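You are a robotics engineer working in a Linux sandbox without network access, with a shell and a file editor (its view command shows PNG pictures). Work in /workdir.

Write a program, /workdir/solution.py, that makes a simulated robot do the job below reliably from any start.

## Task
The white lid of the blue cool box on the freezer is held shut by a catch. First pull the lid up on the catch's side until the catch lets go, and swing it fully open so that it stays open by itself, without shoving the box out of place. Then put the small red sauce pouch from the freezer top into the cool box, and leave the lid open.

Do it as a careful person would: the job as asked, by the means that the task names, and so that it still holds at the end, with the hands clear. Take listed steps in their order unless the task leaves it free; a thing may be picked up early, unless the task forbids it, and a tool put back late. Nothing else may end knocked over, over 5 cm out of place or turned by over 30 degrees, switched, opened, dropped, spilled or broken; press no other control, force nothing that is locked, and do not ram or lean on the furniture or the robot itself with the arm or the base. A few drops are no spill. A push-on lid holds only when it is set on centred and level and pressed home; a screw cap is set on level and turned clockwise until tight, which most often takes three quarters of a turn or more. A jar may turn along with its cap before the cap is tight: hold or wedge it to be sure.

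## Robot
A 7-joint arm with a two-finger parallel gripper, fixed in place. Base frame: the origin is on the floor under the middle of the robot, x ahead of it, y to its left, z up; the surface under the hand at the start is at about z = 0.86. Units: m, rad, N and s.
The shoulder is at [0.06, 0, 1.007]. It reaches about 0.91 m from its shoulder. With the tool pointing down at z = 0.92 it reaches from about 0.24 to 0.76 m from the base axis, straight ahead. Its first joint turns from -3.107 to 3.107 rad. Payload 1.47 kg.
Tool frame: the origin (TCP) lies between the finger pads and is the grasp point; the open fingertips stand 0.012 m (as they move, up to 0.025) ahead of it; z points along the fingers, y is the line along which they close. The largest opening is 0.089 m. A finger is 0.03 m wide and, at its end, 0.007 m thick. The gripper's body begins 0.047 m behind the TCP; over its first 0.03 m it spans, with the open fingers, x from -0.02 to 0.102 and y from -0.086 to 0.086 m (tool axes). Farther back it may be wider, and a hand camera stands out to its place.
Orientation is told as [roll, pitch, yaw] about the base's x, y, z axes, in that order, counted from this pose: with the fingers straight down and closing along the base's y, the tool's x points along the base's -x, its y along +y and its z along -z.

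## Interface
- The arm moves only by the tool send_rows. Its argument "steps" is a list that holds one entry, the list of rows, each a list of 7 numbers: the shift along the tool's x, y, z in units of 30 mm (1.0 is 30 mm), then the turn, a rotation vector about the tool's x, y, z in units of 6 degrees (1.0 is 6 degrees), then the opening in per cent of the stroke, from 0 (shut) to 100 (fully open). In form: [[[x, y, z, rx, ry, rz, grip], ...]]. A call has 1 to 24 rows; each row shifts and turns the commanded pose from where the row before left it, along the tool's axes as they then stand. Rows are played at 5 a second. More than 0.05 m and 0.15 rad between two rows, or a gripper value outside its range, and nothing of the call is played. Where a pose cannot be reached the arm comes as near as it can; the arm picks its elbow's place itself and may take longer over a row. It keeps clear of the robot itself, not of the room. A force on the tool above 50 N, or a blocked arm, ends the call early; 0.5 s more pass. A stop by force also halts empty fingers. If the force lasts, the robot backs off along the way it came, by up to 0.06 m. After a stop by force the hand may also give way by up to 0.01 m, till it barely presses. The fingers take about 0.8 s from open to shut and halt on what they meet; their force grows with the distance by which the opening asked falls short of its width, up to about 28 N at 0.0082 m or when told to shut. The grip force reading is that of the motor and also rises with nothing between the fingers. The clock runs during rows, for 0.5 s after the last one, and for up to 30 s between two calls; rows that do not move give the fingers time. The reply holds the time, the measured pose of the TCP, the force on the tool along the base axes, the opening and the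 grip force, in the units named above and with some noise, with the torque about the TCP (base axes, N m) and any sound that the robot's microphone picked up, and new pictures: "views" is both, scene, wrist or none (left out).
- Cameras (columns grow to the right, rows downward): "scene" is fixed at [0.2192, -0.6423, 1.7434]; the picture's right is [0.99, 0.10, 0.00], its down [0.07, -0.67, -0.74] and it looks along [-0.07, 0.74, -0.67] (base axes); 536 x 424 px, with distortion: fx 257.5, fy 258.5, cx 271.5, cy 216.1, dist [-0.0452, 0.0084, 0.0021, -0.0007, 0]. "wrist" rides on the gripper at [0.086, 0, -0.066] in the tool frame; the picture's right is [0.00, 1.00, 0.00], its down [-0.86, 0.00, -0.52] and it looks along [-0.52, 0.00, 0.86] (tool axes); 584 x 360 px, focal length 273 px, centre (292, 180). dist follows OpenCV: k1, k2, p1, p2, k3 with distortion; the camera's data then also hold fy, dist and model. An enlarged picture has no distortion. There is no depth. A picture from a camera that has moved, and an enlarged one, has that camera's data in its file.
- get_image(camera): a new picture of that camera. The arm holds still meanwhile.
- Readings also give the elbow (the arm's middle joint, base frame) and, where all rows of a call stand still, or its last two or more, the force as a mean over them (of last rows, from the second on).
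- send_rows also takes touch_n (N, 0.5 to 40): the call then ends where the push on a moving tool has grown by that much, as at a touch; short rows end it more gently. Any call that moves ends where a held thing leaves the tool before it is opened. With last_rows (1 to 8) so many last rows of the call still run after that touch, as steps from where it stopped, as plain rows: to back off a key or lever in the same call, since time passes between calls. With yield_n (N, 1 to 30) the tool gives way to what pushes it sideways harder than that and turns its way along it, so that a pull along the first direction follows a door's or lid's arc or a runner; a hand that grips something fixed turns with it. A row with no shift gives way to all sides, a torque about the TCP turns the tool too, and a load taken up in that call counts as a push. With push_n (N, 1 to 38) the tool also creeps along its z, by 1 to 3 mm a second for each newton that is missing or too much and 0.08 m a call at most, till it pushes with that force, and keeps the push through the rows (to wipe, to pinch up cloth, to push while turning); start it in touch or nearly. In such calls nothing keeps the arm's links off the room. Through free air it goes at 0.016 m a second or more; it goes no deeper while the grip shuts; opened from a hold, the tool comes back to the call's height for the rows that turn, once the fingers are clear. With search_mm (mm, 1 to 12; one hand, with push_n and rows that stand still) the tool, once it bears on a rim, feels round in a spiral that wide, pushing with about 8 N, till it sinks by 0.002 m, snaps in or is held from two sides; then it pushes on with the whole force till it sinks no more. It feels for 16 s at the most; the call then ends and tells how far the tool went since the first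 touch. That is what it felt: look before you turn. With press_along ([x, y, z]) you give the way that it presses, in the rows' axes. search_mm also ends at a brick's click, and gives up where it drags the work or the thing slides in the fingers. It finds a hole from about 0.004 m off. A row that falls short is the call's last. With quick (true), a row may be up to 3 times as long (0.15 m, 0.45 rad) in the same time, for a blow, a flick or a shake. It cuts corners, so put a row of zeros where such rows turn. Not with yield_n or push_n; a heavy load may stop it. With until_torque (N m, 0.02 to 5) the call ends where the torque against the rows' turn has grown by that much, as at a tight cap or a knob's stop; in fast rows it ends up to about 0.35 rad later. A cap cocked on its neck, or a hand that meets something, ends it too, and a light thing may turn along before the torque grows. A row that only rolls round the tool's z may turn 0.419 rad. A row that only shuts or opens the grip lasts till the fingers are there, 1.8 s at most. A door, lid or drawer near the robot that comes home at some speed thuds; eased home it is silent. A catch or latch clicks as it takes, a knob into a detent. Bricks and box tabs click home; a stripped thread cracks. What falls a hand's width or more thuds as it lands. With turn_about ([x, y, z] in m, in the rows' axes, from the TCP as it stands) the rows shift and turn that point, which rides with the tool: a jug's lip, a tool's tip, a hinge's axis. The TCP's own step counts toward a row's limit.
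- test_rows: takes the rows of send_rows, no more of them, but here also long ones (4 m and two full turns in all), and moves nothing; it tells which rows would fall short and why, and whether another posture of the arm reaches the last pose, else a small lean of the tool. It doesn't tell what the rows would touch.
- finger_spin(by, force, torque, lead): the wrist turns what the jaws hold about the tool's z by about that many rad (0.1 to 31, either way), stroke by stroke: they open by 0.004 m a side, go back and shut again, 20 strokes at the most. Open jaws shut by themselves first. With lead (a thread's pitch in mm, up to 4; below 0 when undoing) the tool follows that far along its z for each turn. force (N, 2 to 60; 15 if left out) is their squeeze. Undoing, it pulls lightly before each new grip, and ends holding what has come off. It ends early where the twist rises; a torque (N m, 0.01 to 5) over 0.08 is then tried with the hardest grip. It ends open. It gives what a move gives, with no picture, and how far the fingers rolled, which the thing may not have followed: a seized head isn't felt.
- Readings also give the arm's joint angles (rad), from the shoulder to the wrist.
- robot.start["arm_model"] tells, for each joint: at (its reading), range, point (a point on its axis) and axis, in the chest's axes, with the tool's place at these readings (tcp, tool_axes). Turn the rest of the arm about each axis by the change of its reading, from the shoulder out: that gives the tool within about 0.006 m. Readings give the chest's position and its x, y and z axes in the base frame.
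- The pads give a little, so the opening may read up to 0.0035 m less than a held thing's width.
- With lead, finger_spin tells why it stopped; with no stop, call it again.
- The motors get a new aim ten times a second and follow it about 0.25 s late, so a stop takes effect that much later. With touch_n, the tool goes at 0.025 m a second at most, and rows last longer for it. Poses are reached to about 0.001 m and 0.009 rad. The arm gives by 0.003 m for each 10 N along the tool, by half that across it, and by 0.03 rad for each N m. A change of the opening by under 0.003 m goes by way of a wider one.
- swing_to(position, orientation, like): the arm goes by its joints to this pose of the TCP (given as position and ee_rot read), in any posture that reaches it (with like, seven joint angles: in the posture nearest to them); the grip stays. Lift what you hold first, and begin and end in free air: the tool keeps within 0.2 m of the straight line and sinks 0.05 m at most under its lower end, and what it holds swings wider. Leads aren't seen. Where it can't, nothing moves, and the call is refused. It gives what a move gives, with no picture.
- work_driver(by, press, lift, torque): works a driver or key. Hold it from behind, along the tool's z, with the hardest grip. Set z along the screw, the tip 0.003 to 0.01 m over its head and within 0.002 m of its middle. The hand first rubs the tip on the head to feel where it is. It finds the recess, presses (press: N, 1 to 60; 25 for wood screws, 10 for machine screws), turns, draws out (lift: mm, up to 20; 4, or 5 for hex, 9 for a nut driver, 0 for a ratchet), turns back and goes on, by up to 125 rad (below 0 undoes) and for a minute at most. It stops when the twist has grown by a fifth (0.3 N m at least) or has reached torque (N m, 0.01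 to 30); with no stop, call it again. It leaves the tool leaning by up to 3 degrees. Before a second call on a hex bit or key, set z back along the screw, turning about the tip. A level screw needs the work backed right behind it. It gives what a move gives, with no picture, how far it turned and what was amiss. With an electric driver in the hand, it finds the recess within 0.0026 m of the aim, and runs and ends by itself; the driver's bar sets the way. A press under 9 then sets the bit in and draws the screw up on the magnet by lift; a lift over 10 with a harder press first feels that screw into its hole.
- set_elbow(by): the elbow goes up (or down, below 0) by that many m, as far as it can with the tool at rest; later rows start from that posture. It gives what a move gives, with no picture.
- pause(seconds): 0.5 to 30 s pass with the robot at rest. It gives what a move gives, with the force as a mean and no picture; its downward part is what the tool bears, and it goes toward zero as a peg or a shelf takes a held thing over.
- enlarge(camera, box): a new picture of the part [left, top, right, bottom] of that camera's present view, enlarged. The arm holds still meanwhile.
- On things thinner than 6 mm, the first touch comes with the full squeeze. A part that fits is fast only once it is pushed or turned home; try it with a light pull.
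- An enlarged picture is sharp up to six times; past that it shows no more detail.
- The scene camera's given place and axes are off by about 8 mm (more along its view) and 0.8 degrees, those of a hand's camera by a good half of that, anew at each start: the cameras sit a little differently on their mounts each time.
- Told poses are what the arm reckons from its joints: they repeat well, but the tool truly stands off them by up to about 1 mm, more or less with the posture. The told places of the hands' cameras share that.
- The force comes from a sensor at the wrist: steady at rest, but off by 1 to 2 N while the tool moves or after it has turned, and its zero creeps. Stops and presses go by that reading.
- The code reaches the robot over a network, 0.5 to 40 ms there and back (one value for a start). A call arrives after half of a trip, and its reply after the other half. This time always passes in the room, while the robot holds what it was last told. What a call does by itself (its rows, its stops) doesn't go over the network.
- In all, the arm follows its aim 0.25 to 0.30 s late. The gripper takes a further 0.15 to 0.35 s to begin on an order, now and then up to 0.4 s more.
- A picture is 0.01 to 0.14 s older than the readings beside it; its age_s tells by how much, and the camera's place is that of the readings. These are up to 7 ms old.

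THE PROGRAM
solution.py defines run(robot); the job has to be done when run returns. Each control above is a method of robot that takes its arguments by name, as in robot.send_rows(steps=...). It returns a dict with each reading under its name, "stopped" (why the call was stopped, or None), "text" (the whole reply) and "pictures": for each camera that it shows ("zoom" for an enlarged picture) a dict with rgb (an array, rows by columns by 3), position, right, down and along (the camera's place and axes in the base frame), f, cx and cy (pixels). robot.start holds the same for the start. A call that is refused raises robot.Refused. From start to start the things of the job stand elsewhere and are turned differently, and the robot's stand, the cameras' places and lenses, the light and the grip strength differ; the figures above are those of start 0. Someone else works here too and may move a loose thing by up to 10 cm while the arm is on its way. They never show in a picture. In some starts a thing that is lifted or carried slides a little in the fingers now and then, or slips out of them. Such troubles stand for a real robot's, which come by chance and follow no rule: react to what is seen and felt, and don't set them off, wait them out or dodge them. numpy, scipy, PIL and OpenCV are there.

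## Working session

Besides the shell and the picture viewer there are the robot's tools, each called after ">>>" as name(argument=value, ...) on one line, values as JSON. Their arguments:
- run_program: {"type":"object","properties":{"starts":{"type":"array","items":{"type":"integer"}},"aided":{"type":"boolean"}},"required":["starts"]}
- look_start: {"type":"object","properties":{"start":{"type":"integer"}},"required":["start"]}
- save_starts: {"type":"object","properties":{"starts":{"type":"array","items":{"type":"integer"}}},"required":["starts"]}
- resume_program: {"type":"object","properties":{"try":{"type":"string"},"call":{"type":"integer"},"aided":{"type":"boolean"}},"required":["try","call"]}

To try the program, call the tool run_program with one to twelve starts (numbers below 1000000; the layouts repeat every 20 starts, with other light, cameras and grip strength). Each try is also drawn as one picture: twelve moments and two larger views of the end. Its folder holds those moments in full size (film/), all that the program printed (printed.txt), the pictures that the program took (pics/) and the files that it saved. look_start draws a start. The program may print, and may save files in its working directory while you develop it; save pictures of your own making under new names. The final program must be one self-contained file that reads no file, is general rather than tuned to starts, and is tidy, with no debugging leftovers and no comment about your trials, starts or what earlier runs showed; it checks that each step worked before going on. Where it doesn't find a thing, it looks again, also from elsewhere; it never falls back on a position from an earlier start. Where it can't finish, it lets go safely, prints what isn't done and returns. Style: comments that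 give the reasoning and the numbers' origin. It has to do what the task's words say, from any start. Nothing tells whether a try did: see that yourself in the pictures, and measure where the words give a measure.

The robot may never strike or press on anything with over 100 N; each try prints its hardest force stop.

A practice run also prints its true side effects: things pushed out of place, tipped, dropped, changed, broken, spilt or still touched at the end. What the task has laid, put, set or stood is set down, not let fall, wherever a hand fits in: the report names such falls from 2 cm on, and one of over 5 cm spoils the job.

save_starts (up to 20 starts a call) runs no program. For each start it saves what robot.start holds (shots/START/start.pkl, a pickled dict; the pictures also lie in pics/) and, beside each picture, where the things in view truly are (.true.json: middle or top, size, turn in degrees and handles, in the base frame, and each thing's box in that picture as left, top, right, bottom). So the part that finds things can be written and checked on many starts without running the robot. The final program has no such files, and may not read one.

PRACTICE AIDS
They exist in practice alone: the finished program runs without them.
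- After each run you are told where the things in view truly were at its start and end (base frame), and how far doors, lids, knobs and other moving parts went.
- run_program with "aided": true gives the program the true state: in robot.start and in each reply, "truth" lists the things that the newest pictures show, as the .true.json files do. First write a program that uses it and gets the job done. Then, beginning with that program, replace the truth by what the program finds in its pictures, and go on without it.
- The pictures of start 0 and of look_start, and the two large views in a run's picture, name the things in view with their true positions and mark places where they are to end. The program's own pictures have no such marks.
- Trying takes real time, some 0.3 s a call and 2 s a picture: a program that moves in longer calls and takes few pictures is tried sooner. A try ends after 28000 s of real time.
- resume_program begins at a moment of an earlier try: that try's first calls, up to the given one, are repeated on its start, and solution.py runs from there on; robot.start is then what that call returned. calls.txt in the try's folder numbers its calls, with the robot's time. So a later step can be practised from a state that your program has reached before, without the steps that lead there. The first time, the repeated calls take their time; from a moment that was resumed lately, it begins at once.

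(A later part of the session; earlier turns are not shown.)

```bash
cd /workdir && cat build.sh && cat src/a_head.py && cat src/d_job.py
```

```text
#!/bin/bash
# usage: build.sh [extra files...]
cd /workdir; cat src/a_head.py src/b_sight.py src/c_arm.py "$@" > solution.py; python3 -m py_compile solution.py
"""Open the cool box by the tab of its lid, then stand the red sauce pouch inside it.

The box and the pouch are located by fitting their shapes to the blue and the red in the
pictures. Every move is first played on a model of the arm and checked for room. The last
millimetres to the lid's tab and to the box's floor are found by touch.
"""
from itertools import product

import cv2
import numpy as np
from scipy import ndimage
from scipy.optimize import least_squares
from scipy.spatial.transform import Rotation

TOP_Z = 0.86                # the freezer top, from the robot's description
UP = np.array([0.0, 0.0, 1.0])
TOOL_DOWN = np.diag([-1.0, 1.0, -1.0])      # the tool's axes where ee_rot reads zero

# The cool box, measured by triangulation, in its own frame: origin on the freezer top under
# its middle, x along the hinge, y from the catch toward the hinge, z up.
BOX_FOOT = (0.176, 0.121, 0.030)    # half length, half depth and corner radius at the foot
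BOX_BAND = (0.1855, 0.128, 0.037)   # the same at the white band under the rim
BAND_Z, RIM_Z, LID_Z = 0.254, 0.290, 0.363      # band's lower edge, rim, top of the shut lid
BLUE_RIM = (0.170, 0.113, 0.025)    # the blue strip on the rim, which the shut lid hides
CAVITY = (0.158, 0.102)             # half sizes inside, taken halfway down the tapered liner
FLOOR_Z = 0.030                     # the floor inside
HINGE = np.array([0.0, 0.130, 0.291])
LID_OPEN = np.radians(105)          # where the lid rests against its stop

# The pouch's outline, fitted to pictures from all round: height, half width, half thickness.
POUCH_RINGS = ((0.002, 0.033, 0.018), (0.025, 0.031, 0.018),
               (0.105, 0.042, 0.004), (0.118, 0.037, 0.002))

# The hand, in the tool frame, from the robot's description.
STROKE = 0.089
TIP = 0.025                         # the shut fingertips stand this far ahead of the TCP
CAMERA_AT = np.array([0.086, 0.0, -0.066])
CAMERA_AXES = np.array([[0.0, 1.0, 0.0], [-0.855, 0.0, -0.518], [-0.518, 0.0, 0.855]]).T


class Stuck(Exception):
    """A step cannot be finished; the text says why."""


# ---------------------------------------------------------------- geometry

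def unit(v):
    v = np.asarray(v, float)
    return v / np.linalg.norm(v)


def turn(axis, angle):
    return Rotation.from_rotvec(unit(axis) * angle).as_matrix()


def rotvec(R):
    return Rotation.from_matrix(R).as_rotvec()


def frame(z, x):
    """Axes with z as given and x as near as can be to the one given."""
    z = unit(z)
    x = unit(np.asarray(x, float) - z * np.dot(z, x))
    return np.column_stack([x, np.cross(z, x), z])


def ring(shape, z):
    """Points round a level rectangle with rounded corners, about 1 cm apart."""
    a, b, r = shape
    arcs = []
    for k, (sx, sy) in enumerate(((1, 1), (-1, 1), (-1, -1), (1, -1))):
        t = (k + np.linspace(0, 1, 7)) * np.pi / 2
        arcs.append(np.column_stack([sx * (a - r) + r * np.cos(t), sy * (b - r) + r * np.sin(t)]))
    sides = [np.linspace(arcs[k][-1], arcs[(k + 1) % 4][0], 24) for k in range(4)]
    xy = np.vstack(arcs + sides)
    return np.column_stack([xy, np.full(len(xy), z)])


def block_points(low, high, step=0.022):
    """A grid of points that fills a block."""
    axes = [np.linspace(a, b, int(np.ceil((b - a) / step)) + 1) for a, b in zip(low, high)]
    return np.array(list(product(*axes)))


def block_distance(points, low, high):
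    """Signed distance from each point to a block."""
    d = np.maximum(np.subtract(low, points), np.subtract(points, high))
    return np.linalg.norm(np.maximum(d, 0), axis=-1) + np.minimum(d.max(-1), 0)


class Place:
    """Where a thing is: its origin and its axes in the base frame."""

    def __init__(self, origin, axes):
        self.origin, self.axes = np.asarray(origin, float), axes

    def to_base(self, points):
        return np.asarray(points, float) @ self.axes.T + self.origin

    def to_own(self, points):
        return (np.asarray(points, float) - self.origin) @ self.axes


class Box(Place):
    def __init__(self, x, y, yaw):
        super().__init__([x, y, TOP_Z], turn(UP, yaw))
        self.numbers = np.array([x, y, yaw])

    def contains(self, point):
        x, y, z = self.to_own(point)
        return abs(x) < BOX_BAND[0] and abs(y) < BOX_BAND[1] and z < RIM_Z


class Pouch(Place):
    """Own frame: origin in the middle of its foot, x across its width, z toward its seal."""

    # Each ring is a lens: pointed at the side seams, thickest in the middle.
    POINTS = np.array([(a * u, b * v, z) for z, a, b in POUCH_RINGS
                       for u, v in ((1, 0), (0.55, 0.75), (0, 1), (-0.55, 0.75),
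                                    (-1, 0), (-0.55, -0.75), (0, -1), (0.55, -0.75))])
    MIDDLE = np.array([0.0, 0.0, 0.06])

    def __init__(self, x, y, yaw, lying, ground=TOP_Z):
        """x and y are those of its middle. Lying on a face, its wedge tips it by 9 degrees."""
        axes = turn(UP, yaw) @ turn([1, 0, 0], np.radians(99) if lying else 0.0)
        depth = ((self.POINTS - self.MIDDLE) @ axes[2]).min()
        self.middle = np.array([x, y, ground - depth + (0.0 if lying else 0.002)])
        super().__init__(self.middle - axes @ self.MIDDLE, axes)
        self.numbers, self.lying, self.ground = np.array([x, y, yaw]), lying, ground


# ---------------------------------------------------------------- ways to open the box

def face_robot(box, shoulder):
    """The blue body looks the same from both long sides; the catch is on the robot's side."""
    x, y, yaw = box.numbers
    return Box(x, y, yaw + np.pi) if box.to_own(shoulder)[1] > 0 else box


def front_views(box):
    """Poses, all higher than the shut lid, that show the whole catch side and the rim."""
    target = box.to_base([0.0, -0.10, 0.17])
    for along in ((0.15, 1, -1.0), (0.0, 1, -1.3), (0.45, 1, -1.0), (-0.3, 1, -1.3)):
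        yield viewing_pose(target, box.axes @ along, 0.47)


def poking_axes(box, share=0.0):
    """The hand level and pointing at the catch side, with one shut finger on top of the other.

    As the lid rises (share 0 to 1) the hand turns a little, which keeps the wrist in reach.
    """
    return box.axes @ frame([0.35 * share, 1, 0.15 * share], [1, 0, 0])


def lifting_way(box, angles):
    """Poses in which the upper edge of the fingertips follows the tab round the hinge."""
    for angle in angles:
        # The band is 0.258 m from the hinge. The tips start 2 mm off it, and once they are
        # over the rim they move in under the lid's own edge for a surer seat.
        radius = np.interp(angle, [5, 20], [0.260, 0.252])
        edge = box.to_base(HINGE + turn([-1, 0, 0], np.radians(angle)) @ [0, -radius, 0])
        R = poking_axes(box, np.interp(angle, [20, 80], [0, 1]))
        yield edge - TIP * R[:, 2] - 0.007 * UP, R


# ---------------------------------------------------------------- ways to handle the pouch

GRIP_Z = 0.083      # the grasp point over the pouch's foot; its seal clears the palm by 10 mm
SLIDE = 0.055       # how far it can slide down in the fingers and still be held
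RELEASE = 0.075     # wide enough that the pouch cannot jam slantwise between the fingers
EMPTY = 0.0008      # shut on nothing the opening reads 0; on the soft pouch, 2 to 6 mm


def leaning(R, outward, degrees):
    """The axes tipped so that fingers that pointed down point that much outward."""
    return turn(np.cross(outward, UP), np.radians(degrees)) @ R


def top_views(target, outward, distance):
    """Poses that look down at a point; first those in which the arm is most at ease."""
    for lean, spin in product((15, 35, 0, 55), (0, 45, -45, 90, -90)):
        R = leaning(turn(UP, np.radians(spin)) @ frame(-UP, outward), outward, lean)
        yield target - R @ (distance * CAMERA_AXES[:, 2] + CAMERA_AT), R


class Grasp:
    """A way to take the pouch. The fingertips meet it with the tool at entry, and shut at p."""

    def __init__(self, pouch, entry, p, R, opening, squeeze, cost):
        self.entry, self.p, self.R, self.cost = entry, p, R, cost
        self.opening, self.squeeze = opening, squeeze
        # Squeezed, the pouch dents rather than turns: it hangs in the hand as it was taken.
        self.hang = Place((pouch.origin - p) @ R, R.T @ pouch.axes)

    def short_by(self, distance):
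        return self.entry - distance * self.R[:, 2], self.R

    def way_in(self):
        return [self.short_by(0.0), (self.p, self.R)]


def top_grasps(pouch):
    """From above, across its thickness; tipped, less open or off centre near the box."""
    for side, along, across, (opening, aside) in product(
            (1, -1), (0, 15, -15, 30, -30), (0, 8, -8, 16, -16, 24, -24, 32, -32),
            ((0.05, 0.0), (0.05, 0.006), (0.04, 0.003))):
        R = (pouch.axes @ turn([1, 0, 0], np.radians(across))
             @ turn([0, 1, 0], np.radians(along)) @ frame(-UP, [side, 0, 0]))
        entry = pouch.to_base([0, 0, POUCH_RINGS[-1][0]]) - TIP * R[:, 2]
        p = pouch.to_base([0, -np.sign(across) * aside, GRIP_Z])
        cost = abs(along) / 12 + abs(across) / 8 + aside / 0.004 + (0.05 - opening) / 0.005
        yield Grasp(pouch, entry, p, R, opening, 0.0, cost)


def side_grasps(pouch):
    """Across its width near the foot (63 mm), for a pouch that lies or stands against the box.

    The hand slants from the seal's side, so that it clears the freezer lying and standing alike.
    """
    for face, side, slant in product((1, -1), (1, -1), np.radians([55, 64, 45])):
        R = pouch.axes @ frame([0, face * np.sin(slant), -np.cos(slant)], [0, 0, side])
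        if R[2, 2] < -0.3:
            seams = pouch.to_base([0, 0, 0.04])
            # The lowest corner of the fingertips is to stay 4 mm over the ground.
            lowest = seams[2] + TIP * R[2, 2] - 0.016 * abs(R[2, 0])
            p = seams + R[:, 2] * max(pouch.ground + 0.004 - lowest, 0) / R[2, 2]
            yield Grasp(pouch, p - 0.035 * R[:, 2], p, R, STROKE, 0.035, 12 + abs(slant - 0.96))


# ---------------------------------------------------------------- the job

class Job:
    def __init__(self, robot):
        self.arm = Arm(robot)
        self.box, self.box_felt, self.lid_open = None, False, False
        self.pouch, self.seen = None, []     # the pouch, and the sightings that it rests on

    def room(self, level=0.13):
        """The room, by default with everything kept higher than a standing pouch."""
        return Room(TOP_Z + level, self.box, self.lid_open)

    def outward(self, point):
        return unit((point - self.arm.model.shoulder) * [1, 1, 0])

    # ------------------------------------------------------------ the box

    def survey(self):
        """Find the box from a lookout 0.12 m higher than its lid, turning until it is certain."""
        arm, lookout = self.arm, np.array([0.27, 0.0, TOP_Z + LID_Z + 0.12])
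        near = [Picture(arm.robot.start["pictures"]["wrist"])]
        arm.shift(max(lookout[2] - 0.01 - arm.p[2], 0) * UP)
        for azimuths in ([0], [20, 40], [20, 0, -20, -40]):
            turns = [turn(UP, azimuth) for azimuth in np.radians(azimuths)]
            arm.glide([(T @ lookout, T @ TOOL_DOWN) for T in turns], speed=0.2)
            near.append(arm.look())
            scene = arm.look("scene")
            self.see_pouch(scene)
            box, certain = locate_box(scene, near)
            if certain:
                break
        if box is None:
            raise Stuck("no blue box is in sight")
        self.box = face_robot(box, arm.model.shoulder)

    def study_box(self):
        """From in front of the catch, check the box's place and see whether the lid is up."""
        arm = self.arm
        arm.fingers(STROKE)
        for _ in range(3):
            if not arm.travel_to_first(front_views(self.box), self.room()):
                raise Stuck("the arm cannot get in front of the box")
            picture = arm.look()
            lid_open = rim_shows(picture, self.box)
            box, share = fit_box([picture], self.box, lid_open)
            if share < 0.55 or not box_is_there(picture, box):
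                box, share = locate_box(arm.look("scene"), [picture], lid_open)[0], 0.0
                if box is None:
                    break
            box = face_robot(box, arm.model.shoulder)
            moved = np.abs(box.to_base(WHITE_TOP) - self.box.to_base(WHITE_TOP)).max()
            # A picture is good to about 12 mm; within that, a place found by touch is better.
            if moved > 0.015 or not self.box_felt:
                self.box, self.box_felt = box, False
            if share > 0 and moved < 0.02:
                self.lid_open = lid_open
                return picture
        raise Stuck("the box's place could not be measured")

    def touch_box(self):
        """Bring the shut fingertips against the band under the tab. Returns whether they are."""
        arm, box = self.arm, self.box
        R = poking_axes(box)

        def short_of_band(distance):
            # Halfway up the band, the upper finger is 10 mm under the tab.
            return box.to_base([0.0, -BOX_BAND[1] - distance - TIP, 0.275]), R

        arm.fingers(0.0)
        if not arm.travel_to_first(map(short_of_band, (0.12, 0.08)), self.room()):
            raise Stuck("the arm cannot reach the lid's catch")
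        if not box_is_there(arm.look(), box):
            return False
        # The empty box slides at 4 N, so the last 20 mm are crept.
        early = arm.glide([short_of_band(0.02)], touch_n=3.0)
        touched = early or arm.glide([short_of_band(-0.02)], speed=0.0075, touch_n=1.5)
        error = box.to_own(arm.p + TIP * R[:, 2])[1] + BOX_BAND[1]
        if not touched or abs(error) > 0.016:
            arm.glide([short_of_band(0.12)])
            return False
        self.box, self.box_felt = Box(*box.to_base([0, error, 0])[:2], box.numbers[2]), True
        return True

    def lift_lid(self):
        """Push the tab up until the catch lets go, then on past the lid's balance point."""
        arm, box = self.arm, self.box
        arm.shift(-0.002 * arm.R[:, 2])
        free = arm.force()
        # The catch lets go below 4 N. Far more than that is no catch, and is not forced.
        stopped = arm.glide(list(lifting_way(box, (0, 2, 4))), touch_n=20.0)
        # Off its seat, the lid bears on the fingers with 2.3 N.
        if not stopped and (free - arm.force())[2] > 1.0:
            # The lid balances at 75 degrees; at 90 the tips are still well short of its stop.
            arm.glide(list(lifting_way(box, range(5, 95, 5))), speed=0.05)
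            self.lid_open = True
        arm.shift(-0.10 * box.axes[:, 1])

    def open_lid(self):
        """Returns the picture that shows the box open."""
        picture = self.study_box()
        for _ in range(4):
            if self.lid_open:
                break
            if self.touch_box():
                self.lift_lid()
            picture = self.study_box()
        if not self.lid_open:
            raise Stuck("the lid did not stay open")
        return picture

    # ------------------------------------------------------------ finding the pouch

    def see_pouch(self, picture, afresh=True):
        """Take in a picture. Returns whether the pouch is in it and agrees with earlier ones."""
        earlier = [] if afresh else self.seen
        found = sightings(picture)
        for seen in [earlier + [s] for s in found] + [[s] for s in found if earlier]:
            pouch = fit_pouch(seen)
            if pouch is not None:
                self.pouch, self.seen = pouch, seen
                return len(seen) > len(earlier)
        return False

    def places_to_look(self):
        if self.pouch is not None:
            yield self.pouch.middle
        if self.see_pouch(self.arm.look("scene")):
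            yield self.pouch.middle
        for x, y in ((0, -0.27), (0, -0.52), (0.2, -0.35)):
            yield self.box.to_base([x, y, 0.06])

    def find_pouch(self):
        """Measure the pouch from above, where it was last seen or else all over the freezer."""
        arm = self.arm
        arm.fingers(STROKE)
        for target in self.places_to_look():
            for _ in range(2):
                views = top_views(target, self.outward(target), 0.38)
                if not (arm.travel_to_first(views, self.room(0.16))
                        and self.see_pouch(arm.look())):
                    break
                if np.linalg.norm(self.pouch.middle - target) < 0.1:
                    return
                target = self.pouch.middle
        raise Stuck("the pouch was not found")

    # ------------------------------------------------------------ taking the pouch

    def choose_grasp(self, like):
        """The plainest grasp, near the given axes, that has room; and the posture short of it."""
        model, room = self.arm.model, self.room(0.0)

        def cost(grasp):
            return grasp.cost + 0.5 * np.linalg.norm(rotvec(like.T @ grasp.R))

        from_top = [] if self.pouch.lying else sorted(top_grasps(self.pouch), key=cost)
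        from_side = sorted(side_grasps(self.pouch), key=cost)
        for margin, grasp in [*product((0.008, 0.003), from_top), *product((0.003,), from_side)]:
            hand = hand_points(grasp.opening)
            if room.distance(hand @ grasp.R.T + grasp.p).min() < margin:
                continue
            posture = model.posture(*grasp.short_by(0.07))
            if (posture is not None and abs(posture[6]) < 2.4
                    and model.play(posture, grasp.way_in(), room, hand) > margin):
                return grasp, posture
        raise Stuck("the pouch is where the hand cannot take it")

    def holds(self):
        return self.arm.gap > self.arm.opening + EMPTY

    def take_pouch(self):
        """Close in on the pouch, looking again on the way. Returns the grasp if it is held."""
        arm = self.arm
        grasp, posture = self.choose_grasp(arm.R)
        if not arm.travel(posture, self.room()):
            raise Stuck("there is no way to the pouch")
        arm.fingers(grasp.opening)
        for last in (False, True):
            if not self.see_pouch(arm.look(), afresh=False):
                break
            better = self.choose_grasp(grasp.R)[0]
            if np.linalg.norm(rotvec(grasp.R.T @ better.R)) > 0.6:
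                break
            grasp, arm.opening = better, better.opening
            # The hand turns into line first: turning would upset the reading of a touch.
            if arm.glide([(arm.p, grasp.R)]) or arm.glide(
                    grasp.way_in() if last else [grasp.short_by(0.012)], touch_n=2.5):
                break
            if last:
                arm.fingers(grasp.squeeze)
                if self.holds():
                    return grasp
                arm.fingers(grasp.opening)
        arm.glide([grasp.short_by(0.012), grasp.short_by(0.07)])
        return None

    def set_down(self, reach, opening):
        """Lower the held pouch until it stands, and let go. Returns whether it was still held."""
        arm = self.arm
        # The ground takes over the pouch's own 1.7 N before anything is pressed.
        arm.shift(-reach * UP, speed=0.025, touch_n=2.0)
        held = self.holds()
        arm.fingers(opening)
        return held

    def stand_pouch(self, grasp):
        """Stand the held pouch on the freezer well in front of the box, to be taken afresh."""
        arm, model, room = self.arm, self.arm.model, self.room(0.0)
        hand = np.vstack([hand_points(STROKE), grasp.hang.to_base(Pouch.POINTS)])
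        lifted = grasp.short_by(0.0)[0] + 0.07 * UP, grasp.R
        start = model.solve(arm.joints, *lifted)
        options = []
        for y, yaw in product((-0.33, -0.42), np.radians(np.arange(0, 360, 20))):
            target = Pouch(*self.box.to_base([0, y, 0])[:2], yaw, lying=False)
            R = target.axes @ grasp.hang.axes.T
            options.append((target, target.origin - R @ grasp.hang.origin, R))
        options.sort(key=lambda option: np.linalg.norm(rotvec(grasp.R.T @ option[2])))
        for target, p, R in options:
            way = [(p + 0.09 * UP, R), (p + 0.03 * UP, R)]
            back = p - 0.09 * R[:, 2], R
            if start is not None and model.play(start, [*way, back], room, hand) > 0.01:
                if not arm.glide([grasp.short_by(0.0), lifted, *way], speed=0.12):
                    self.pouch = target
                    self.set_down(0.05, STROKE)
                arm.fingers(STROKE)
                arm.shift(-0.09 * arm.R[:, 2])
                return
        raise Stuck("the pouch cannot be stood up where the hand can take it")

    # ------------------------------------------------------------ putting it in

    def plan_carry(self, grasp):
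        """Ways up and over the rim, and down into the box, with room all along; or None."""
        arm, model, box = self.arm, self.arm.model, self.box
        held = grasp.hang.to_base(np.vstack([Pouch.POINTS, Pouch.POINTS[:8] - SLIDE * UP]))
        hand = np.vstack([hand_points(RELEASE), held])
        room, high = self.room(-1.0), RIM_Z + GRIP_Z + SLIDE + 0.02
        x, y, _ = box.to_own(grasp.p)
        clear = [grasp.short_by(0.0), (box.to_base([x, min(y, -0.26), 0.18]), grasp.R)]
        start = model.solve(arm.joints, *clear[-1])
        heading = np.arctan2(*(grasp.R[:, 0] @ box.axes)[1::-1])
        plans = []
        for yaw in np.radians(np.arange(0, 360, 15)):
            twist = (yaw - heading + np.pi) % (2 * np.pi) - np.pi
            upright = turn(UP, twist) @ grasp.R
            footprint = (hand @ upright.T @ box.axes)[:, :2]
            x, y = -(footprint.min(0) + footprint.max(0)) / 2
            spare = (CAVITY - np.ptp(footprint, axis=0) / 2).min()
            plans.append((abs(twist) - 80 * min(spare, 0.03), x, y, upright))
        for _, x, y, upright in sorted(plans, key=lambda plan: plan[0]):
            # High over the box, the arm reaches only with the fingers pointing outward.
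            for lean in (0, 12, 24, 36):
                R = leaning(upright, self.outward(box.origin), lean)
                over = [(box.to_base([-0.03, -0.28, high]), R), (box.to_base([x, y, high]), R)]
                down = [(box.to_base([x, y, RIM_Z]), upright),
                        (box.to_base([x, y, FLOOR_Z + GRIP_Z + SLIDE + 0.01]), upright)]
                floor = box.to_base([x, y, FLOOR_Z + GRIP_Z]), upright
                if (start is not None and model.posture(*over[-1]) is not None
                        and model.play(start, [*over, *down, floor], room, hand) > 0.014):
                    return clear + over, down
        return None

    def put_pouch(self, over, down):
        """Carry the pouch into the box and set it down. Returns whether it was held so far."""
        arm = self.arm
        stopped = arm.glide(over, speed=0.15) or arm.glide(down, speed=0.12)
        held = not stopped and self.set_down(SLIDE + 0.03, RELEASE)
        arm.fingers(RELEASE)
        if self.box.contains(arm.p):
            arm.glide([down[0], over[-1]])
        return held

    def stow_pouch(self):
        for _ in range(6):
            self.find_pouch()
            grasp = self.take_pouch()
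            if grasp is None:
                continue
            ways = None if grasp.squeeze else self.plan_carry(grasp)
            if ways is None:
                self.stand_pouch(grasp)
            elif self.put_pouch(*ways):
                self.arm.look()
                return


def run(robot):
    job = Job(robot)
    try:
        job.survey()
        job.see_pouch(job.open_lid())
        job.stow_pouch()
    except Stuck as why:
        print("not done:", why)
```

```bash
cd /workdir && cat src/c_arm.py
```

```text
# ---------------------------------------------------------------- the arm and the room

# The rigid part of the hand, measured in enlarged pictures: body, its thicker back, the block
# opposite the camera, the camera, its stalk, and the knob on the flange.
HAND_BODY = np.vstack([
    block_points((-0.027, -0.052, -0.09), (0.027, 0.052, -0.047)),
    block_points((-0.038, -0.050, -0.15), (0.038, 0.050, -0.11)),
    block_points((-0.056, -0.020, -0.12), (-0.036, 0.020, -0.08)),
    block_points((0.075, -0.014, -0.10), (0.105, 0.014, -0.063)),
    [(0.06, 0, -0.115), (0, -0.056, -0.167), (0, 0.056, -0.167)]])


def hand_points(gap):
    """Points that outline the hand at this opening. The fingers draw back as they open."""
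    share = gap / STROKE
    tip = TIP - 0.013 * share ** 2.5
    finger = block_points((-0.016, gap / 2, tip - 0.044), (0.016, gap / 2 + 0.012, tip))
    knuckle = np.array([0.0, 0.053 + 0.4 * gap, -0.04 - 0.026 * share ** 2])
    link = np.linspace((0, gap / 2 + 0.014, tip - 0.044), knuckle, 3)
    side = np.vstack([finger, link, [knuckle - (0, 0, 0.015)]])
    return np.vstack([HAND_BODY, side, side * [1, -1, 1]])


class Room:
    """What a move has to keep clear of: a level, the box with lid and handle, and the pouch."""

    def __init__(self, level, box=None, lid_open=False, pouch=None):
        self.level, self.box, self.lid_open, self.pouch = level, box, lid_open, pouch

    def distance(self, points):
        distance = points[:, 2] - self.level
        if self.pouch is not None:
            distance = np.minimum(distance, block_distance(
                self.pouch.to_own(points), (-0.042, -0.018, 0), (0.042, 0.018, 0.12)))
        if self.box is not None:
            own = self.box.to_own(points)
            a, b, _ = BOX_BAND
            taper = np.interp(own[:, 2], [0, BAND_Z], [b - BOX_FOOT[1], 0])
            # The carrying handle hangs folded back, round the hinge side.
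            body = np.minimum(block_distance(own, (-a, -b, -1), (a, b, RIM_Z)) + taper,
                              block_distance(own, (-0.205, -0.02, 0.2), (0.205, 0.19, 0.26)))
            if self.lid_open:
                body = np.maximum(body, -block_distance(own, (-CAVITY[0], -CAVITY[1], -1),
                                                        (*CAVITY, 2)))
                own = (own - HINGE) @ turn([-1, 0, 0], LID_OPEN) + HINGE
            lid = block_distance(own, (-a, -b - 0.01, RIM_Z), (a, b, LID_Z))
            distance = np.minimum(distance, np.minimum(body, lid))
        return distance


class ArmModel:
    """The arm's kinematics, from the model that the robot hands out at the start."""

    def __init__(self, start):
        model = start["arm_model"]
        chest = Place(start["chest position"], np.array(start["chest axes"]).T)
        self.zero, self.limits = np.array(model["at"]), np.array(model["range"])
        self.points = chest.to_base(model["point"])
        self.axes = np.array([unit(chest.axes @ axis) for axis in model["axis"]])
        self.tcp = chest.to_base(model["tcp"])
        self.tool = chest.axes @ np.array(model["tool_axes"]).T
        self.shoulder = self.points[0]

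    def pose(self, joints):
        """The tool's place and axes, and each joint's point and axis."""
        turns = Rotation.from_rotvec(self.axes * (joints - self.zero)[:, None]).as_matrix()
        R, shift, points, axes = np.eye(3), np.zeros(3), [], []
        for point, axis, joint_turn in zip(self.points, self.axes, turns):
            points.append(R @ point + shift)
            axes.append(R @ axis)
            R = R @ joint_turn
            shift = points[-1] - R @ point
        return R @ self.tcp + shift, R @ self.tool, np.array(points), np.array(axes)

    def solve(self, joints, p, R, free=np.ones(7)):
        """The joints that reach a pose by the least motion, as the robot's rows do; or None."""
        for _ in range(25):
            tcp, tool, points, axes = self.pose(joints)
            error = np.concatenate([p - tcp, rotvec(R @ tool.T)])
            if np.abs(error).max() < 5e-4:
                return joints
            J = np.vstack([np.cross(axes, tcp - points).T, axes.T]) * free
            step = J.T @ np.linalg.solve(J @ J.T + 1e-4 * np.eye(6), error)
            joints = joints + step / max(1.0, np.abs(step).max() / 0.6)
        return None

    def usable(self, joints):
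        """Well inside the joints' ranges, and short of the stretched elbow (2.77 rad)."""
        return (joints is not None and joints[3] < 2.5
                and (joints > self.limits[:, 0] + 0.15).all()
                and (joints < self.limits[:, 1] - 0.15).all())

    def posture(self, p, R):
        """The posture for a pose with the elbow straight up (joint 3 at zero), or None.

        It keeps the arm's links highest above the freezer and the things on it.
        """
        wrist = p - 0.247 * R[:, 2] - self.shoulder
        if np.linalg.norm(wrist) > 0.73:        # upper arm, forearm and wrist offset in a line
            return None
        for roll in (0.0, 1.3, -1.3):
            seed = np.array([np.arctan2(wrist[1], wrist[0]), -0.2, 0.0, 1.1, roll, 1.1, 0.0])
            x = self.pose(seed)[1].T @ R[:, 0]
            seed[6] = np.arctan2(x[1], x[0])
            joints = self.solve(seed, p, R, free=np.array([1, 1, 0, 1, 1, 1, 1]))
            if joints is not None:
                joints = (joints + np.pi) % (2 * np.pi) - np.pi
                if self.usable(joints) and abs(joints[4]) < 2.3:
                    return joints
        return None

    def clearance(self, joints, room, hand):
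        """The least room left by the hand's points and by balls that fill wrist and forearm."""
        tcp, tool, points, axes = self.pose(joints)
        elbow, wrist = points[3], points[5]
        balls = [(tcp - back * tool[:, 2], 0.042) for back in (0.18, 0.22, 0.26)]
        balls += [((tcp - 0.235 * tool[:, 2] + wrist) / 2, 0.045), (elbow, 0.09)]
        balls += [(wrist + side * axes[5], 0.045) for side in (-0.04, 0.0, 0.04)]
        balls += [(wrist - back * axes[4], 0.06) for back in np.arange(0.07, 0.34, 0.05)]
        middles, radii = zip(*balls)
        return min((room.distance(np.array(middles)) - radii).min(),
                   room.distance(hand @ tool.T + tcp).min())

    def play(self, joints, way, room, hand):
        """The least room along straight moves through the poses (-1 where the arm cannot)."""
        least = np.inf
        for p, R in steps_through(*self.pose(joints)[:2], way, 0.025, 0.12):
            after = self.solve(joints, p, R)
            # A leap of the joints for so short a step means a posture close to singular.
            if not self.usable(after) or np.abs(after - joints).max() > 0.45:
                return -1.0
            joints = after
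            least = min(least, self.clearance(joints, room, hand))
        return least


def steps_through(p, R, way, longest, widest):
    """Poses along straight moves through a list of poses, no farther apart than given."""
    for next_p, next_R in way:
        twist = rotvec(R.T @ next_R)
        count = int(np.ceil(max(np.linalg.norm(next_p - p) / longest,
                                np.linalg.norm(twist) / widest, 1e-6)))
        for share in np.arange(1, count + 1) / count:
            yield p + share * (next_p - p), R @ Rotation.from_rotvec(share * twist).as_matrix()
        p, R = next_p, next_R


def viewing_pose(target, along, distance):
    """The tool's pose in which the hand's camera, upright, looks along a line at the target."""
    along = unit(along)
    right = unit(np.cross(along, UP))
    R = np.column_stack([right, np.cross(along, right), along]) @ CAMERA_AXES.T
    return target - distance * along - R @ CAMERA_AT, R


class Arm:
    """The robot's controls, in poses of the base frame."""

    def __init__(self, robot):
        self.robot, self.model = robot, ArmModel(robot.start)
        self.opening = min(robot.start["finger_gap"], STROKE)
        self.note(robot.start)

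    def note(self, reply, aim=None):
        """Take in a reply. Rows go on from the pose last asked for, if the arm got there."""
        self.reply, self.joints = reply, np.array(reply["joint angles"])
        self.p = np.array(reply["position"])
        self.R = Rotation.from_euler("xyz", reply["ee_rot"]).as_matrix() @ TOOL_DOWN
        if aim is not None and not reply["stopped"] and self.is_at(*aim, 0.005):
            self.p, self.R = aim
        return reply

    def is_at(self, p, R, tolerance):
        return (np.linalg.norm(p - self.p) < tolerance
                and np.linalg.norm(rotvec(self.R.T @ R)) < 8 * tolerance)

    @property
    def gap(self):
        return self.reply["finger_gap"]

    @property
    def hand(self):
        return hand_points(self.opening)

    def rows(self, rows, aim, **options):
        percent = min(100.0, 100 * self.opening / STROKE)
        steps = [[[*map(float, row), percent] for row in rows]]
        return self.note(self.robot.send_rows(steps=steps, **options), aim)

    def glide(self, way, speed=0.12, **options):
        """Move straight through the poses. Returns why the robot stopped short, or None."""
        poses = list(steps_through(self.p, self.R, way, speed / 5, min(0.12, speed)))
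        for first in range(0, len(poses), 24):
            p, R, rows = self.p, self.R, []
            for next_p, next_R in poses[first:first + 24]:
                rows.append([*(R.T @ (next_p - p) / 0.03), *np.degrees(rotvec(R.T @ next_R)) / 6])
                p, R = next_p, next_R
            stopped = self.rows(rows, (p, R), **options)["stopped"]
            if stopped:
                return stopped
            if not self.is_at(p, R, 0.015):
                return "the arm fell short"
        return None

    def shift(self, by, **options):
        return self.glide([(self.p + by, self.R)], **options)

    def fingers(self, opening):
        """Open or shut, and wait for it: the gripper may take 0.75 s to begin."""
        self.opening = opening
        self.rows(np.zeros((4, 6)), (self.p, self.R))

    def force(self):
        """The force on the tool at rest, where the sensor is steady."""
        reply = self.note(self.robot.pause(seconds=0.6), (self.p, self.R))
        return np.array(reply.get("mean force", reply["ft_force"]))

    def look(self, camera="wrist"):
        """A picture at rest; the short wait makes up for its being older than the readings."""
        if camera == "wrist":
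            self.note(self.robot.pause(seconds=0.5), (self.p, self.R))
        return Picture(self.robot.get_image(camera=camera)["pictures"][camera])

    def route(self, goal, room):
        """Postures through which the joints can turn evenly to the goal with room, or None."""
        model, hand = self.model, self.hand
        wanted = min(0.035, *(model.clearance(q, room, hand) - 0.004
                              for q in (self.joints, goal)))

        def detours(joints):
            p, R = model.pose(joints)[:2]
            inward = unit((model.shoulder - p) * [1, 1, 0])
            for by in (-0.08 * R[:, 2], 0.1 * UP + 0.05 * inward, 0.2 * UP + 0.12 * inward):
                via = model.solve(joints, p + by, R)
                if model.usable(via):
                    yield [via]

        def clear(a, b):
            count = int(np.abs(b - a).max() / 0.06) + 2
            return all(model.clearance(q, room, hand) >= wanted for q in np.linspace(a, b, count))

        options = product([[], *detours(self.joints)], [[], *detours(goal)])
        for first, last in sorted(options, key=lambda vias: len(vias[0] + vias[1])):
            stops = [self.joints, *first, *last, goal]
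            if all(clear(a, b) for a, b in zip(stops, stops[1:])):
                return stops
        return None

    def travel(self, goal, room):
        """Go to a posture through free air. Returns whether the arm is there."""
        stops = self.route(goal, room)
        if stops is None:
            return False
        # Short swings leave the robot no freedom to stray from the route that was checked.
        for a, b in zip(stops, stops[1:]):
            for joints in np.linspace(a, b, int(np.abs(b - a).max() / 0.7) + 2)[1:]:
                p, R = self.model.pose(joints)[:2]
                angles = Rotation.from_matrix(R @ TOOL_DOWN).as_euler("xyz")
                try:
                    reply = self.note(self.robot.swing_to(
                        position=p.tolist(), orientation=angles.tolist(), like=joints.tolist()),
                        (p, R))
                except self.robot.Refused:
                    return False
                if reply["stopped"] or np.abs(self.joints - joints).max() > 0.4:
                    return False
        return True

    def travel_to_first(self, poses, room, margin=0.025):
        """Go to the first of the poses that is in reach and has room. Returns whether one was."""
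        for p, R in poses:
            goal = self.model.posture(p, R)
            if (goal is not None and self.model.clearance(goal, room, self.hand) > margin
                    and self.travel(goal, room)):
                return True
        return False
```

```bash
cd /workdir && cat src/b_sight.py
```

```text
# ---------------------------------------------------------------- pictures

class Picture:
    """A picture with its camera, and its blue and red parts."""

    def __init__(self, data):
        self.position = np.asarray(data["position"], float)
        self.axes = np.column_stack([data["right"], data["down"], data["along"]])
        self.f = float(data["f"])
        self.centre = np.array([data["cx"], data["cy"]], float)
        rgb = np.ascontiguousarray(data["rgb"])
        if data.get("dist") is not None:
            lens = np.array([[self.f, 0, data["cx"]], [0, data.get("fy", self.f), data["cy"]],
                             [0, 0, 1]])
            plain = lens.copy()
            plain[1, 1] = self.f
            rgb = cv2.undistort(rgb, lens, np.asarray(data["dist"], float), None, plain)
        self.size = np.array(rgb.shape[1::-1])

        # Freezer, walls and lid are grey or white, so their median colour is the cast.
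        image = cv2.GaussianBlur(rgb.astype(np.float32), (0, 0), 0.8)
        sample = image[::4, ::4].reshape(-1, 3)
        low, high = sample.min(1), sample.max(1)
        grey = sample[(low > 70) & (high < 250) & (high < 1.35 * low)]
        if len(grey) > 200:
            image /= np.median(grey / grey.mean(1, keepdims=True), axis=0)
        r, g, b = np.moveaxis(image, 2, 0)

        # A patch needs a strongly coloured core and reaches as far as the weaker limit, which
        # lies just over what box and pouch reflect onto the freezer (0.08 and 0.04).
        blueness = (b - r) / (b + r + 20)
        self.bluish = blueness > 0.11
        self.blue = ndimage.binary_propagation(
            ndimage.binary_opening(blueness > 0.22), mask=self.bluish)
        # Any leaning to yellow or violet counts against red: that leaves out card and wood.
        redness = (r - g - np.maximum(g - b, 0) - 0.5 * np.maximum(b - g, 0)) / (r + g + 20)
        self.red = ndimage.binary_propagation(redness > 0.16, mask=redness > 0.065)

        # An outline that borders on the black fingers or on the frame is not the thing's own.
        black = ndimage.binary_opening((image.max(2) < 62) & ~self.blue & ~self.red, iterations=3)
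        self.hidden = ndimage.binary_dilation(black, iterations=5, border_value=1)

    def project(self, points):
        """Pixel places and depths of points in the base frame."""
        q = (points - self.position) @ self.axes
        return self.centre + self.f * q[..., :2] / np.maximum(q[..., 2:], 1e-3), q[..., 2]

    def ray(self, pixel):
        return unit(self.axes @ np.append((pixel - self.centre) / self.f, 1.0))

    def read(self, mask, points):
        """The mask's value where each point appears, and whether the point is in view."""
        pixels, depth = self.project(points)
        seen = (depth > 0.02) & (pixels >= 0).all(-1) & (pixels < self.size).all(-1)
        index = np.clip(pixels, 0, self.size - 1).astype(int)
        return mask[index[..., 1], index[..., 0]] & seen, seen


def pixels_of(mask):
    return np.column_stack([columns, rows]) + 0.5


# ---------------------------------------------------------------- finding the box

BLUE_BODY = np.vstack(np.linspace(ring(BOX_FOOT, 0.0), ring(BOX_BAND, BAND_Z), 6))
WHITE_TOP = np.vstack([ring(BOX_BAND, BAND_Z), ring(BOX_BAND, RIM_Z)])


def wall_patches():
    """The four blue walls cut into patches: their middles, and normals as long as their areas."""
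    middles, normals = [], []
    for height, side in product((np.arange(5) + 0.5) / 5, (1, -1)):
        a, b, _ = np.array(BOX_FOOT) + height * np.subtract(BOX_BAND, BOX_FOOT)
        for u in (np.arange(7) - 3) / 3.6:
            middles.append([u * a, side * b, height * BAND_Z])
            normals.append([0, side * 2 * a / 7 * BAND_Z / 5, 0])
        for u in (np.arange(5) - 2) / 2.6:
            middles.append([side * a, u * b, height * BAND_Z])
            normals.append([side * 2 * b / 5 * BAND_Z / 5, 0, 0])
    return np.array(middles), np.array(normals)


WALL_MIDDLES, WALL_NORMALS = wall_patches()


def blue_agreement(picture, places, yaw):
    """For boxes at these places: the wall area in pixels that is blue, and that which is not."""
    axes = turn(UP, yaw)
    origins = np.column_stack([places, np.full(len(places), TOP_Z)])
    points = origins[:, None] + WALL_MIDDLES @ axes.T
    blue, seen = picture.read(picture.blue, points)
    covered, _ = picture.read(picture.hidden, points)
    to_camera = picture.position - points
    depth = np.maximum(-to_camera @ picture.axes[:, 2], 0.05)
    facing = np.maximum((to_camera * (WALL_NORMALS @ axes.T)).sum(-1), 0)
    area = seen * facing * picture.f ** 2 / depth ** 3
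    return (area * blue).sum(1), (area * ~(blue | covered)).sum(1)


def blue_score(pictures, places, yaw):
    """How well the walls of boxes at these places cover the blue of all pictures."""
    score = np.zeros(len(places))
    for picture in pictures:
        hit, miss = blue_agreement(picture, places, yaw)
        # A miss counts half, as the arm may be in the way. Scaled by each picture's own blue,
        # a far view has nearly as much say as a near one.
        score += (hit - 0.5 * miss) / (picture.blue.sum() + 3000)
    return score


def search_box(pictures, middle, spread, yaws):
    """For each turn the best place on a 3 cm grid, refined to 1 cm; the best boxes first."""
    found = []
    for yaw in yaws:
        best = middle
        for offsets in (np.arange(-spread, spread + 0.01, 0.03), np.arange(-4, 5) * 0.01):
            places = np.array(list(product(offsets, offsets))) + best
            score = blue_score(pictures, places, yaw)
            best = places[score.argmax()]
        found.append((score.max(), Box(*best, yaw)))
    return [box for _, box in sorted(found, key=lambda entry: -entry[0])]


def outline_distance(picture, points, pixels):
    """Signed distance in pixels from the outline of a convex body given by dense points."""
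    corners, depth = picture.project(points)
    corners = corners[depth > 0.02]
    if len(corners) < 3:
        return np.full(len(pixels), 1e3)
    hull = corners[cv2.convexHull(corners.astype(np.float32), returnPoints=False)[:, 0]]
    edges = np.roll(hull, -1, axis=0) - hull
    normals = edges[:, ::-1] * [1, -1] / (np.linalg.norm(edges, axis=1, keepdims=True) + 1e-9)
    return (pixels @ normals.T - (normals * hull).sum(1)).max(1)


def fit_box(pictures, box, lid_open=False):
    """Slide the box until its blue body, less what its white top hides, matches the blue edges.

    Returns the box and the smallest share of any picture's edge that lies within 4 pixels.
    """
    edges = []
    for picture in pictures:
        edge = picture.blue & ~ndimage.binary_erosion(picture.blue) & ~picture.hidden
        pixels = pixels_of(edge)
        if lid_open:        # the blue strip on the rim is no edge of the body
            mouth = box.to_base(ring(BOX_BAND, RIM_Z))
            pixels = pixels[outline_distance(picture, mouth, pixels) > 4]
        edges.append(pixels[::len(pixels) // 250 + 1])

    def misses(numbers):
        guess = Box(*numbers)
        return [np.maximum(outline_distance(picture, guess.to_base(BLUE_BODY), pixels),
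                           -outline_distance(picture, guess.to_base(WHITE_TOP), pixels))
                for picture, pixels in zip(pictures, edges)]

    def residuals(numbers):
        # The weak pull toward the first guess holds whatever the edges in view leave free.
        return np.concatenate(misses(numbers) + [(numbers - box.numbers) / [0.02, 0.02, 0.1]])

    numbers = box.numbers
    for scale in (6.0, 2.0):
        numbers = least_squares(residuals, numbers, loss="cauchy", f_scale=scale,
                                x_scale=[0.01, 0.01, 0.05], max_nfev=25).x
    shares = [np.mean(np.abs(miss) < 4) if len(miss) > 30 else 0.0 for miss in misses(numbers)]
    return Box(*numbers), min(shares)


def locate_box(scene, near, lid_open=False):
    """The box that best explains the hand's pictures, or None; and whether that is certain.

    The search alone can mistake a long side for a short one, so distinct turns are fitted,
    and the best has to explain clearly more of the edges than any other.
    """
    near = [picture for picture in near if picture.blue.sum() > 4000]
    if not near:
        return None, False
    guesses = []
    for box in search_box([scene, *near], (0.35, 0.0), 0.75, np.radians(np.arange(0, 180, 10))):
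        if all(abs(np.sin(box.numbers[2] - other.numbers[2])) > 0.6 for other in guesses):
            guesses.append(box)
    fits = [fit_box(near, box, lid_open) for box in guesses]
    best, share = max(fits, key=lambda fit: fit[1])
    rivals = [other for box, other in fits if abs(np.sin(box.numbers[2] - best.numbers[2])) > 0.3]
    return best, share > max([0.35, *rivals]) + 0.15


def box_is_there(picture, box):
    """A good part of the walls is in view (a fiftieth of the picture), and it is mostly blue."""
    hit, miss = blue_agreement(picture, box.numbers[None, :2], box.numbers[2])
    return hit[0] > 4000 and hit[0] > 3 * miss[0]


def rim_shows(picture, box):
    """Whether the blue strip on the rim is seen, so that the lid is up.

    Half of it is enough: the far side is seen at too flat an angle to show its colour.
    """
    near_blue = ndimage.binary_dilation(picture.bluish, iterations=6)
    blue, seen = picture.read(near_blue, box.to_base(ring(BLUE_RIM, RIM_Z)))
    return blue.sum() > max(0.45 * seen.sum(), 20)


# ---------------------------------------------------------------- finding the pouch

COMPASS = np.array([(np.cos(a), np.sin(a)) for a in np.arange(24) * np.pi / 12])


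class Sighting:
    """A red patch in a picture, kept as how far it reaches in each of 24 directions.

    That describes its convex hull, which the pouch's white label and yellow print don't change.
    """

    def __init__(self, picture, pixels, ground):
        self.picture, self.area = picture, len(pixels)
        extents = pixels @ COMPASS.T
        self.extent = extents.max(0)
        outermost = pixels[extents.argmax(0)].astype(int)
        self.own = ~picture.hidden[outermost[:, 1], outermost[:, 0]]
        # A first place for it: on its ray, between a standing and a lying pouch's middle.
        self.ray = picture.ray((pixels.min(0) + pixels.max(0)) / 2)
        self.range = (ground + 0.045 - picture.position[2]) / min(self.ray[2], -1e-3)
        self.point = picture.position + self.range * self.ray
        self.span = (self.extent[:12] + self.extent[12:]).max() * self.range / picture.f

    def misses(self, pouch):
        """By how many millimetres the pouch's outline misses the patch in each direction."""
        pixels, depth = self.picture.project(pouch.to_base(Pouch.POINTS))
        miss = ((pixels @ COMPASS.T).max(0) - self.extent) * depth.mean() / self.picture.f * 1000
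        # Where the patch is cut off, the pouch may reach farther, but not less far.
        return np.where(self.own, miss, np.minimum(miss, 0))

    def agrees(self, pouch):
        """Glare can hide much of the red, but no red may lie well outside the outline."""
        misses = self.misses(pouch)
        return misses.min() > -11 and misses.mean() < 15


def sightings(picture, ground=TOP_Z):
    """The red patches that could be the pouch by their size and place, the largest first."""
    # Glare and print cut the red into pieces; those within about 25 mm belong together.
    reach = round(0.012 * picture.f / max(picture.position[2] - ground, 0.15))
    labels, count = ndimage.label(ndimage.binary_dilation(picture.red, iterations=max(reach, 4)))
    found = [Sighting(picture, pixels_of((labels == k) & picture.red), ground)
             for k in range(1, count + 1)]
    # The pouch spans 0.08 to 0.15 m, less when partly hidden; 0.9 m is the arm's reach.
    found = [s for s in found if s.area >= 12 and s.range > 0 and 0.03 < s.span < 0.26
             and np.hypot(*s.point[:2]) < 0.9]
    return sorted(found, key=lambda s: -s.area * s.range ** 2)


def fit_pouch(seen, ground=TOP_Z):
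    """The pouch, standing or lying, that best matches the sightings; None if none does."""
    fits = []
    for lying, yaws in ((False, np.arange(4) * np.pi / 4), (True, np.arange(6) * np.pi / 3)):
        def residuals(numbers):
            pouch = Pouch(*numbers, lying, ground)
            return np.concatenate([s.misses(pouch) for s in seen])

        for yaw in yaws:
            fit = least_squares(residuals, [*seen[-1].point[:2], yaw], loss="soft_l1",
                                f_scale=2.0, x_scale=[0.01, 0.01, 0.2], max_nfev=25)
            fits.append((fit.cost, Pouch(*fit.x, lying, ground)))
    pouch = min(fits, key=lambda fit: fit[0])[1]
    return pouch if all(s.agrees(pouch) for s in seen) else None
```

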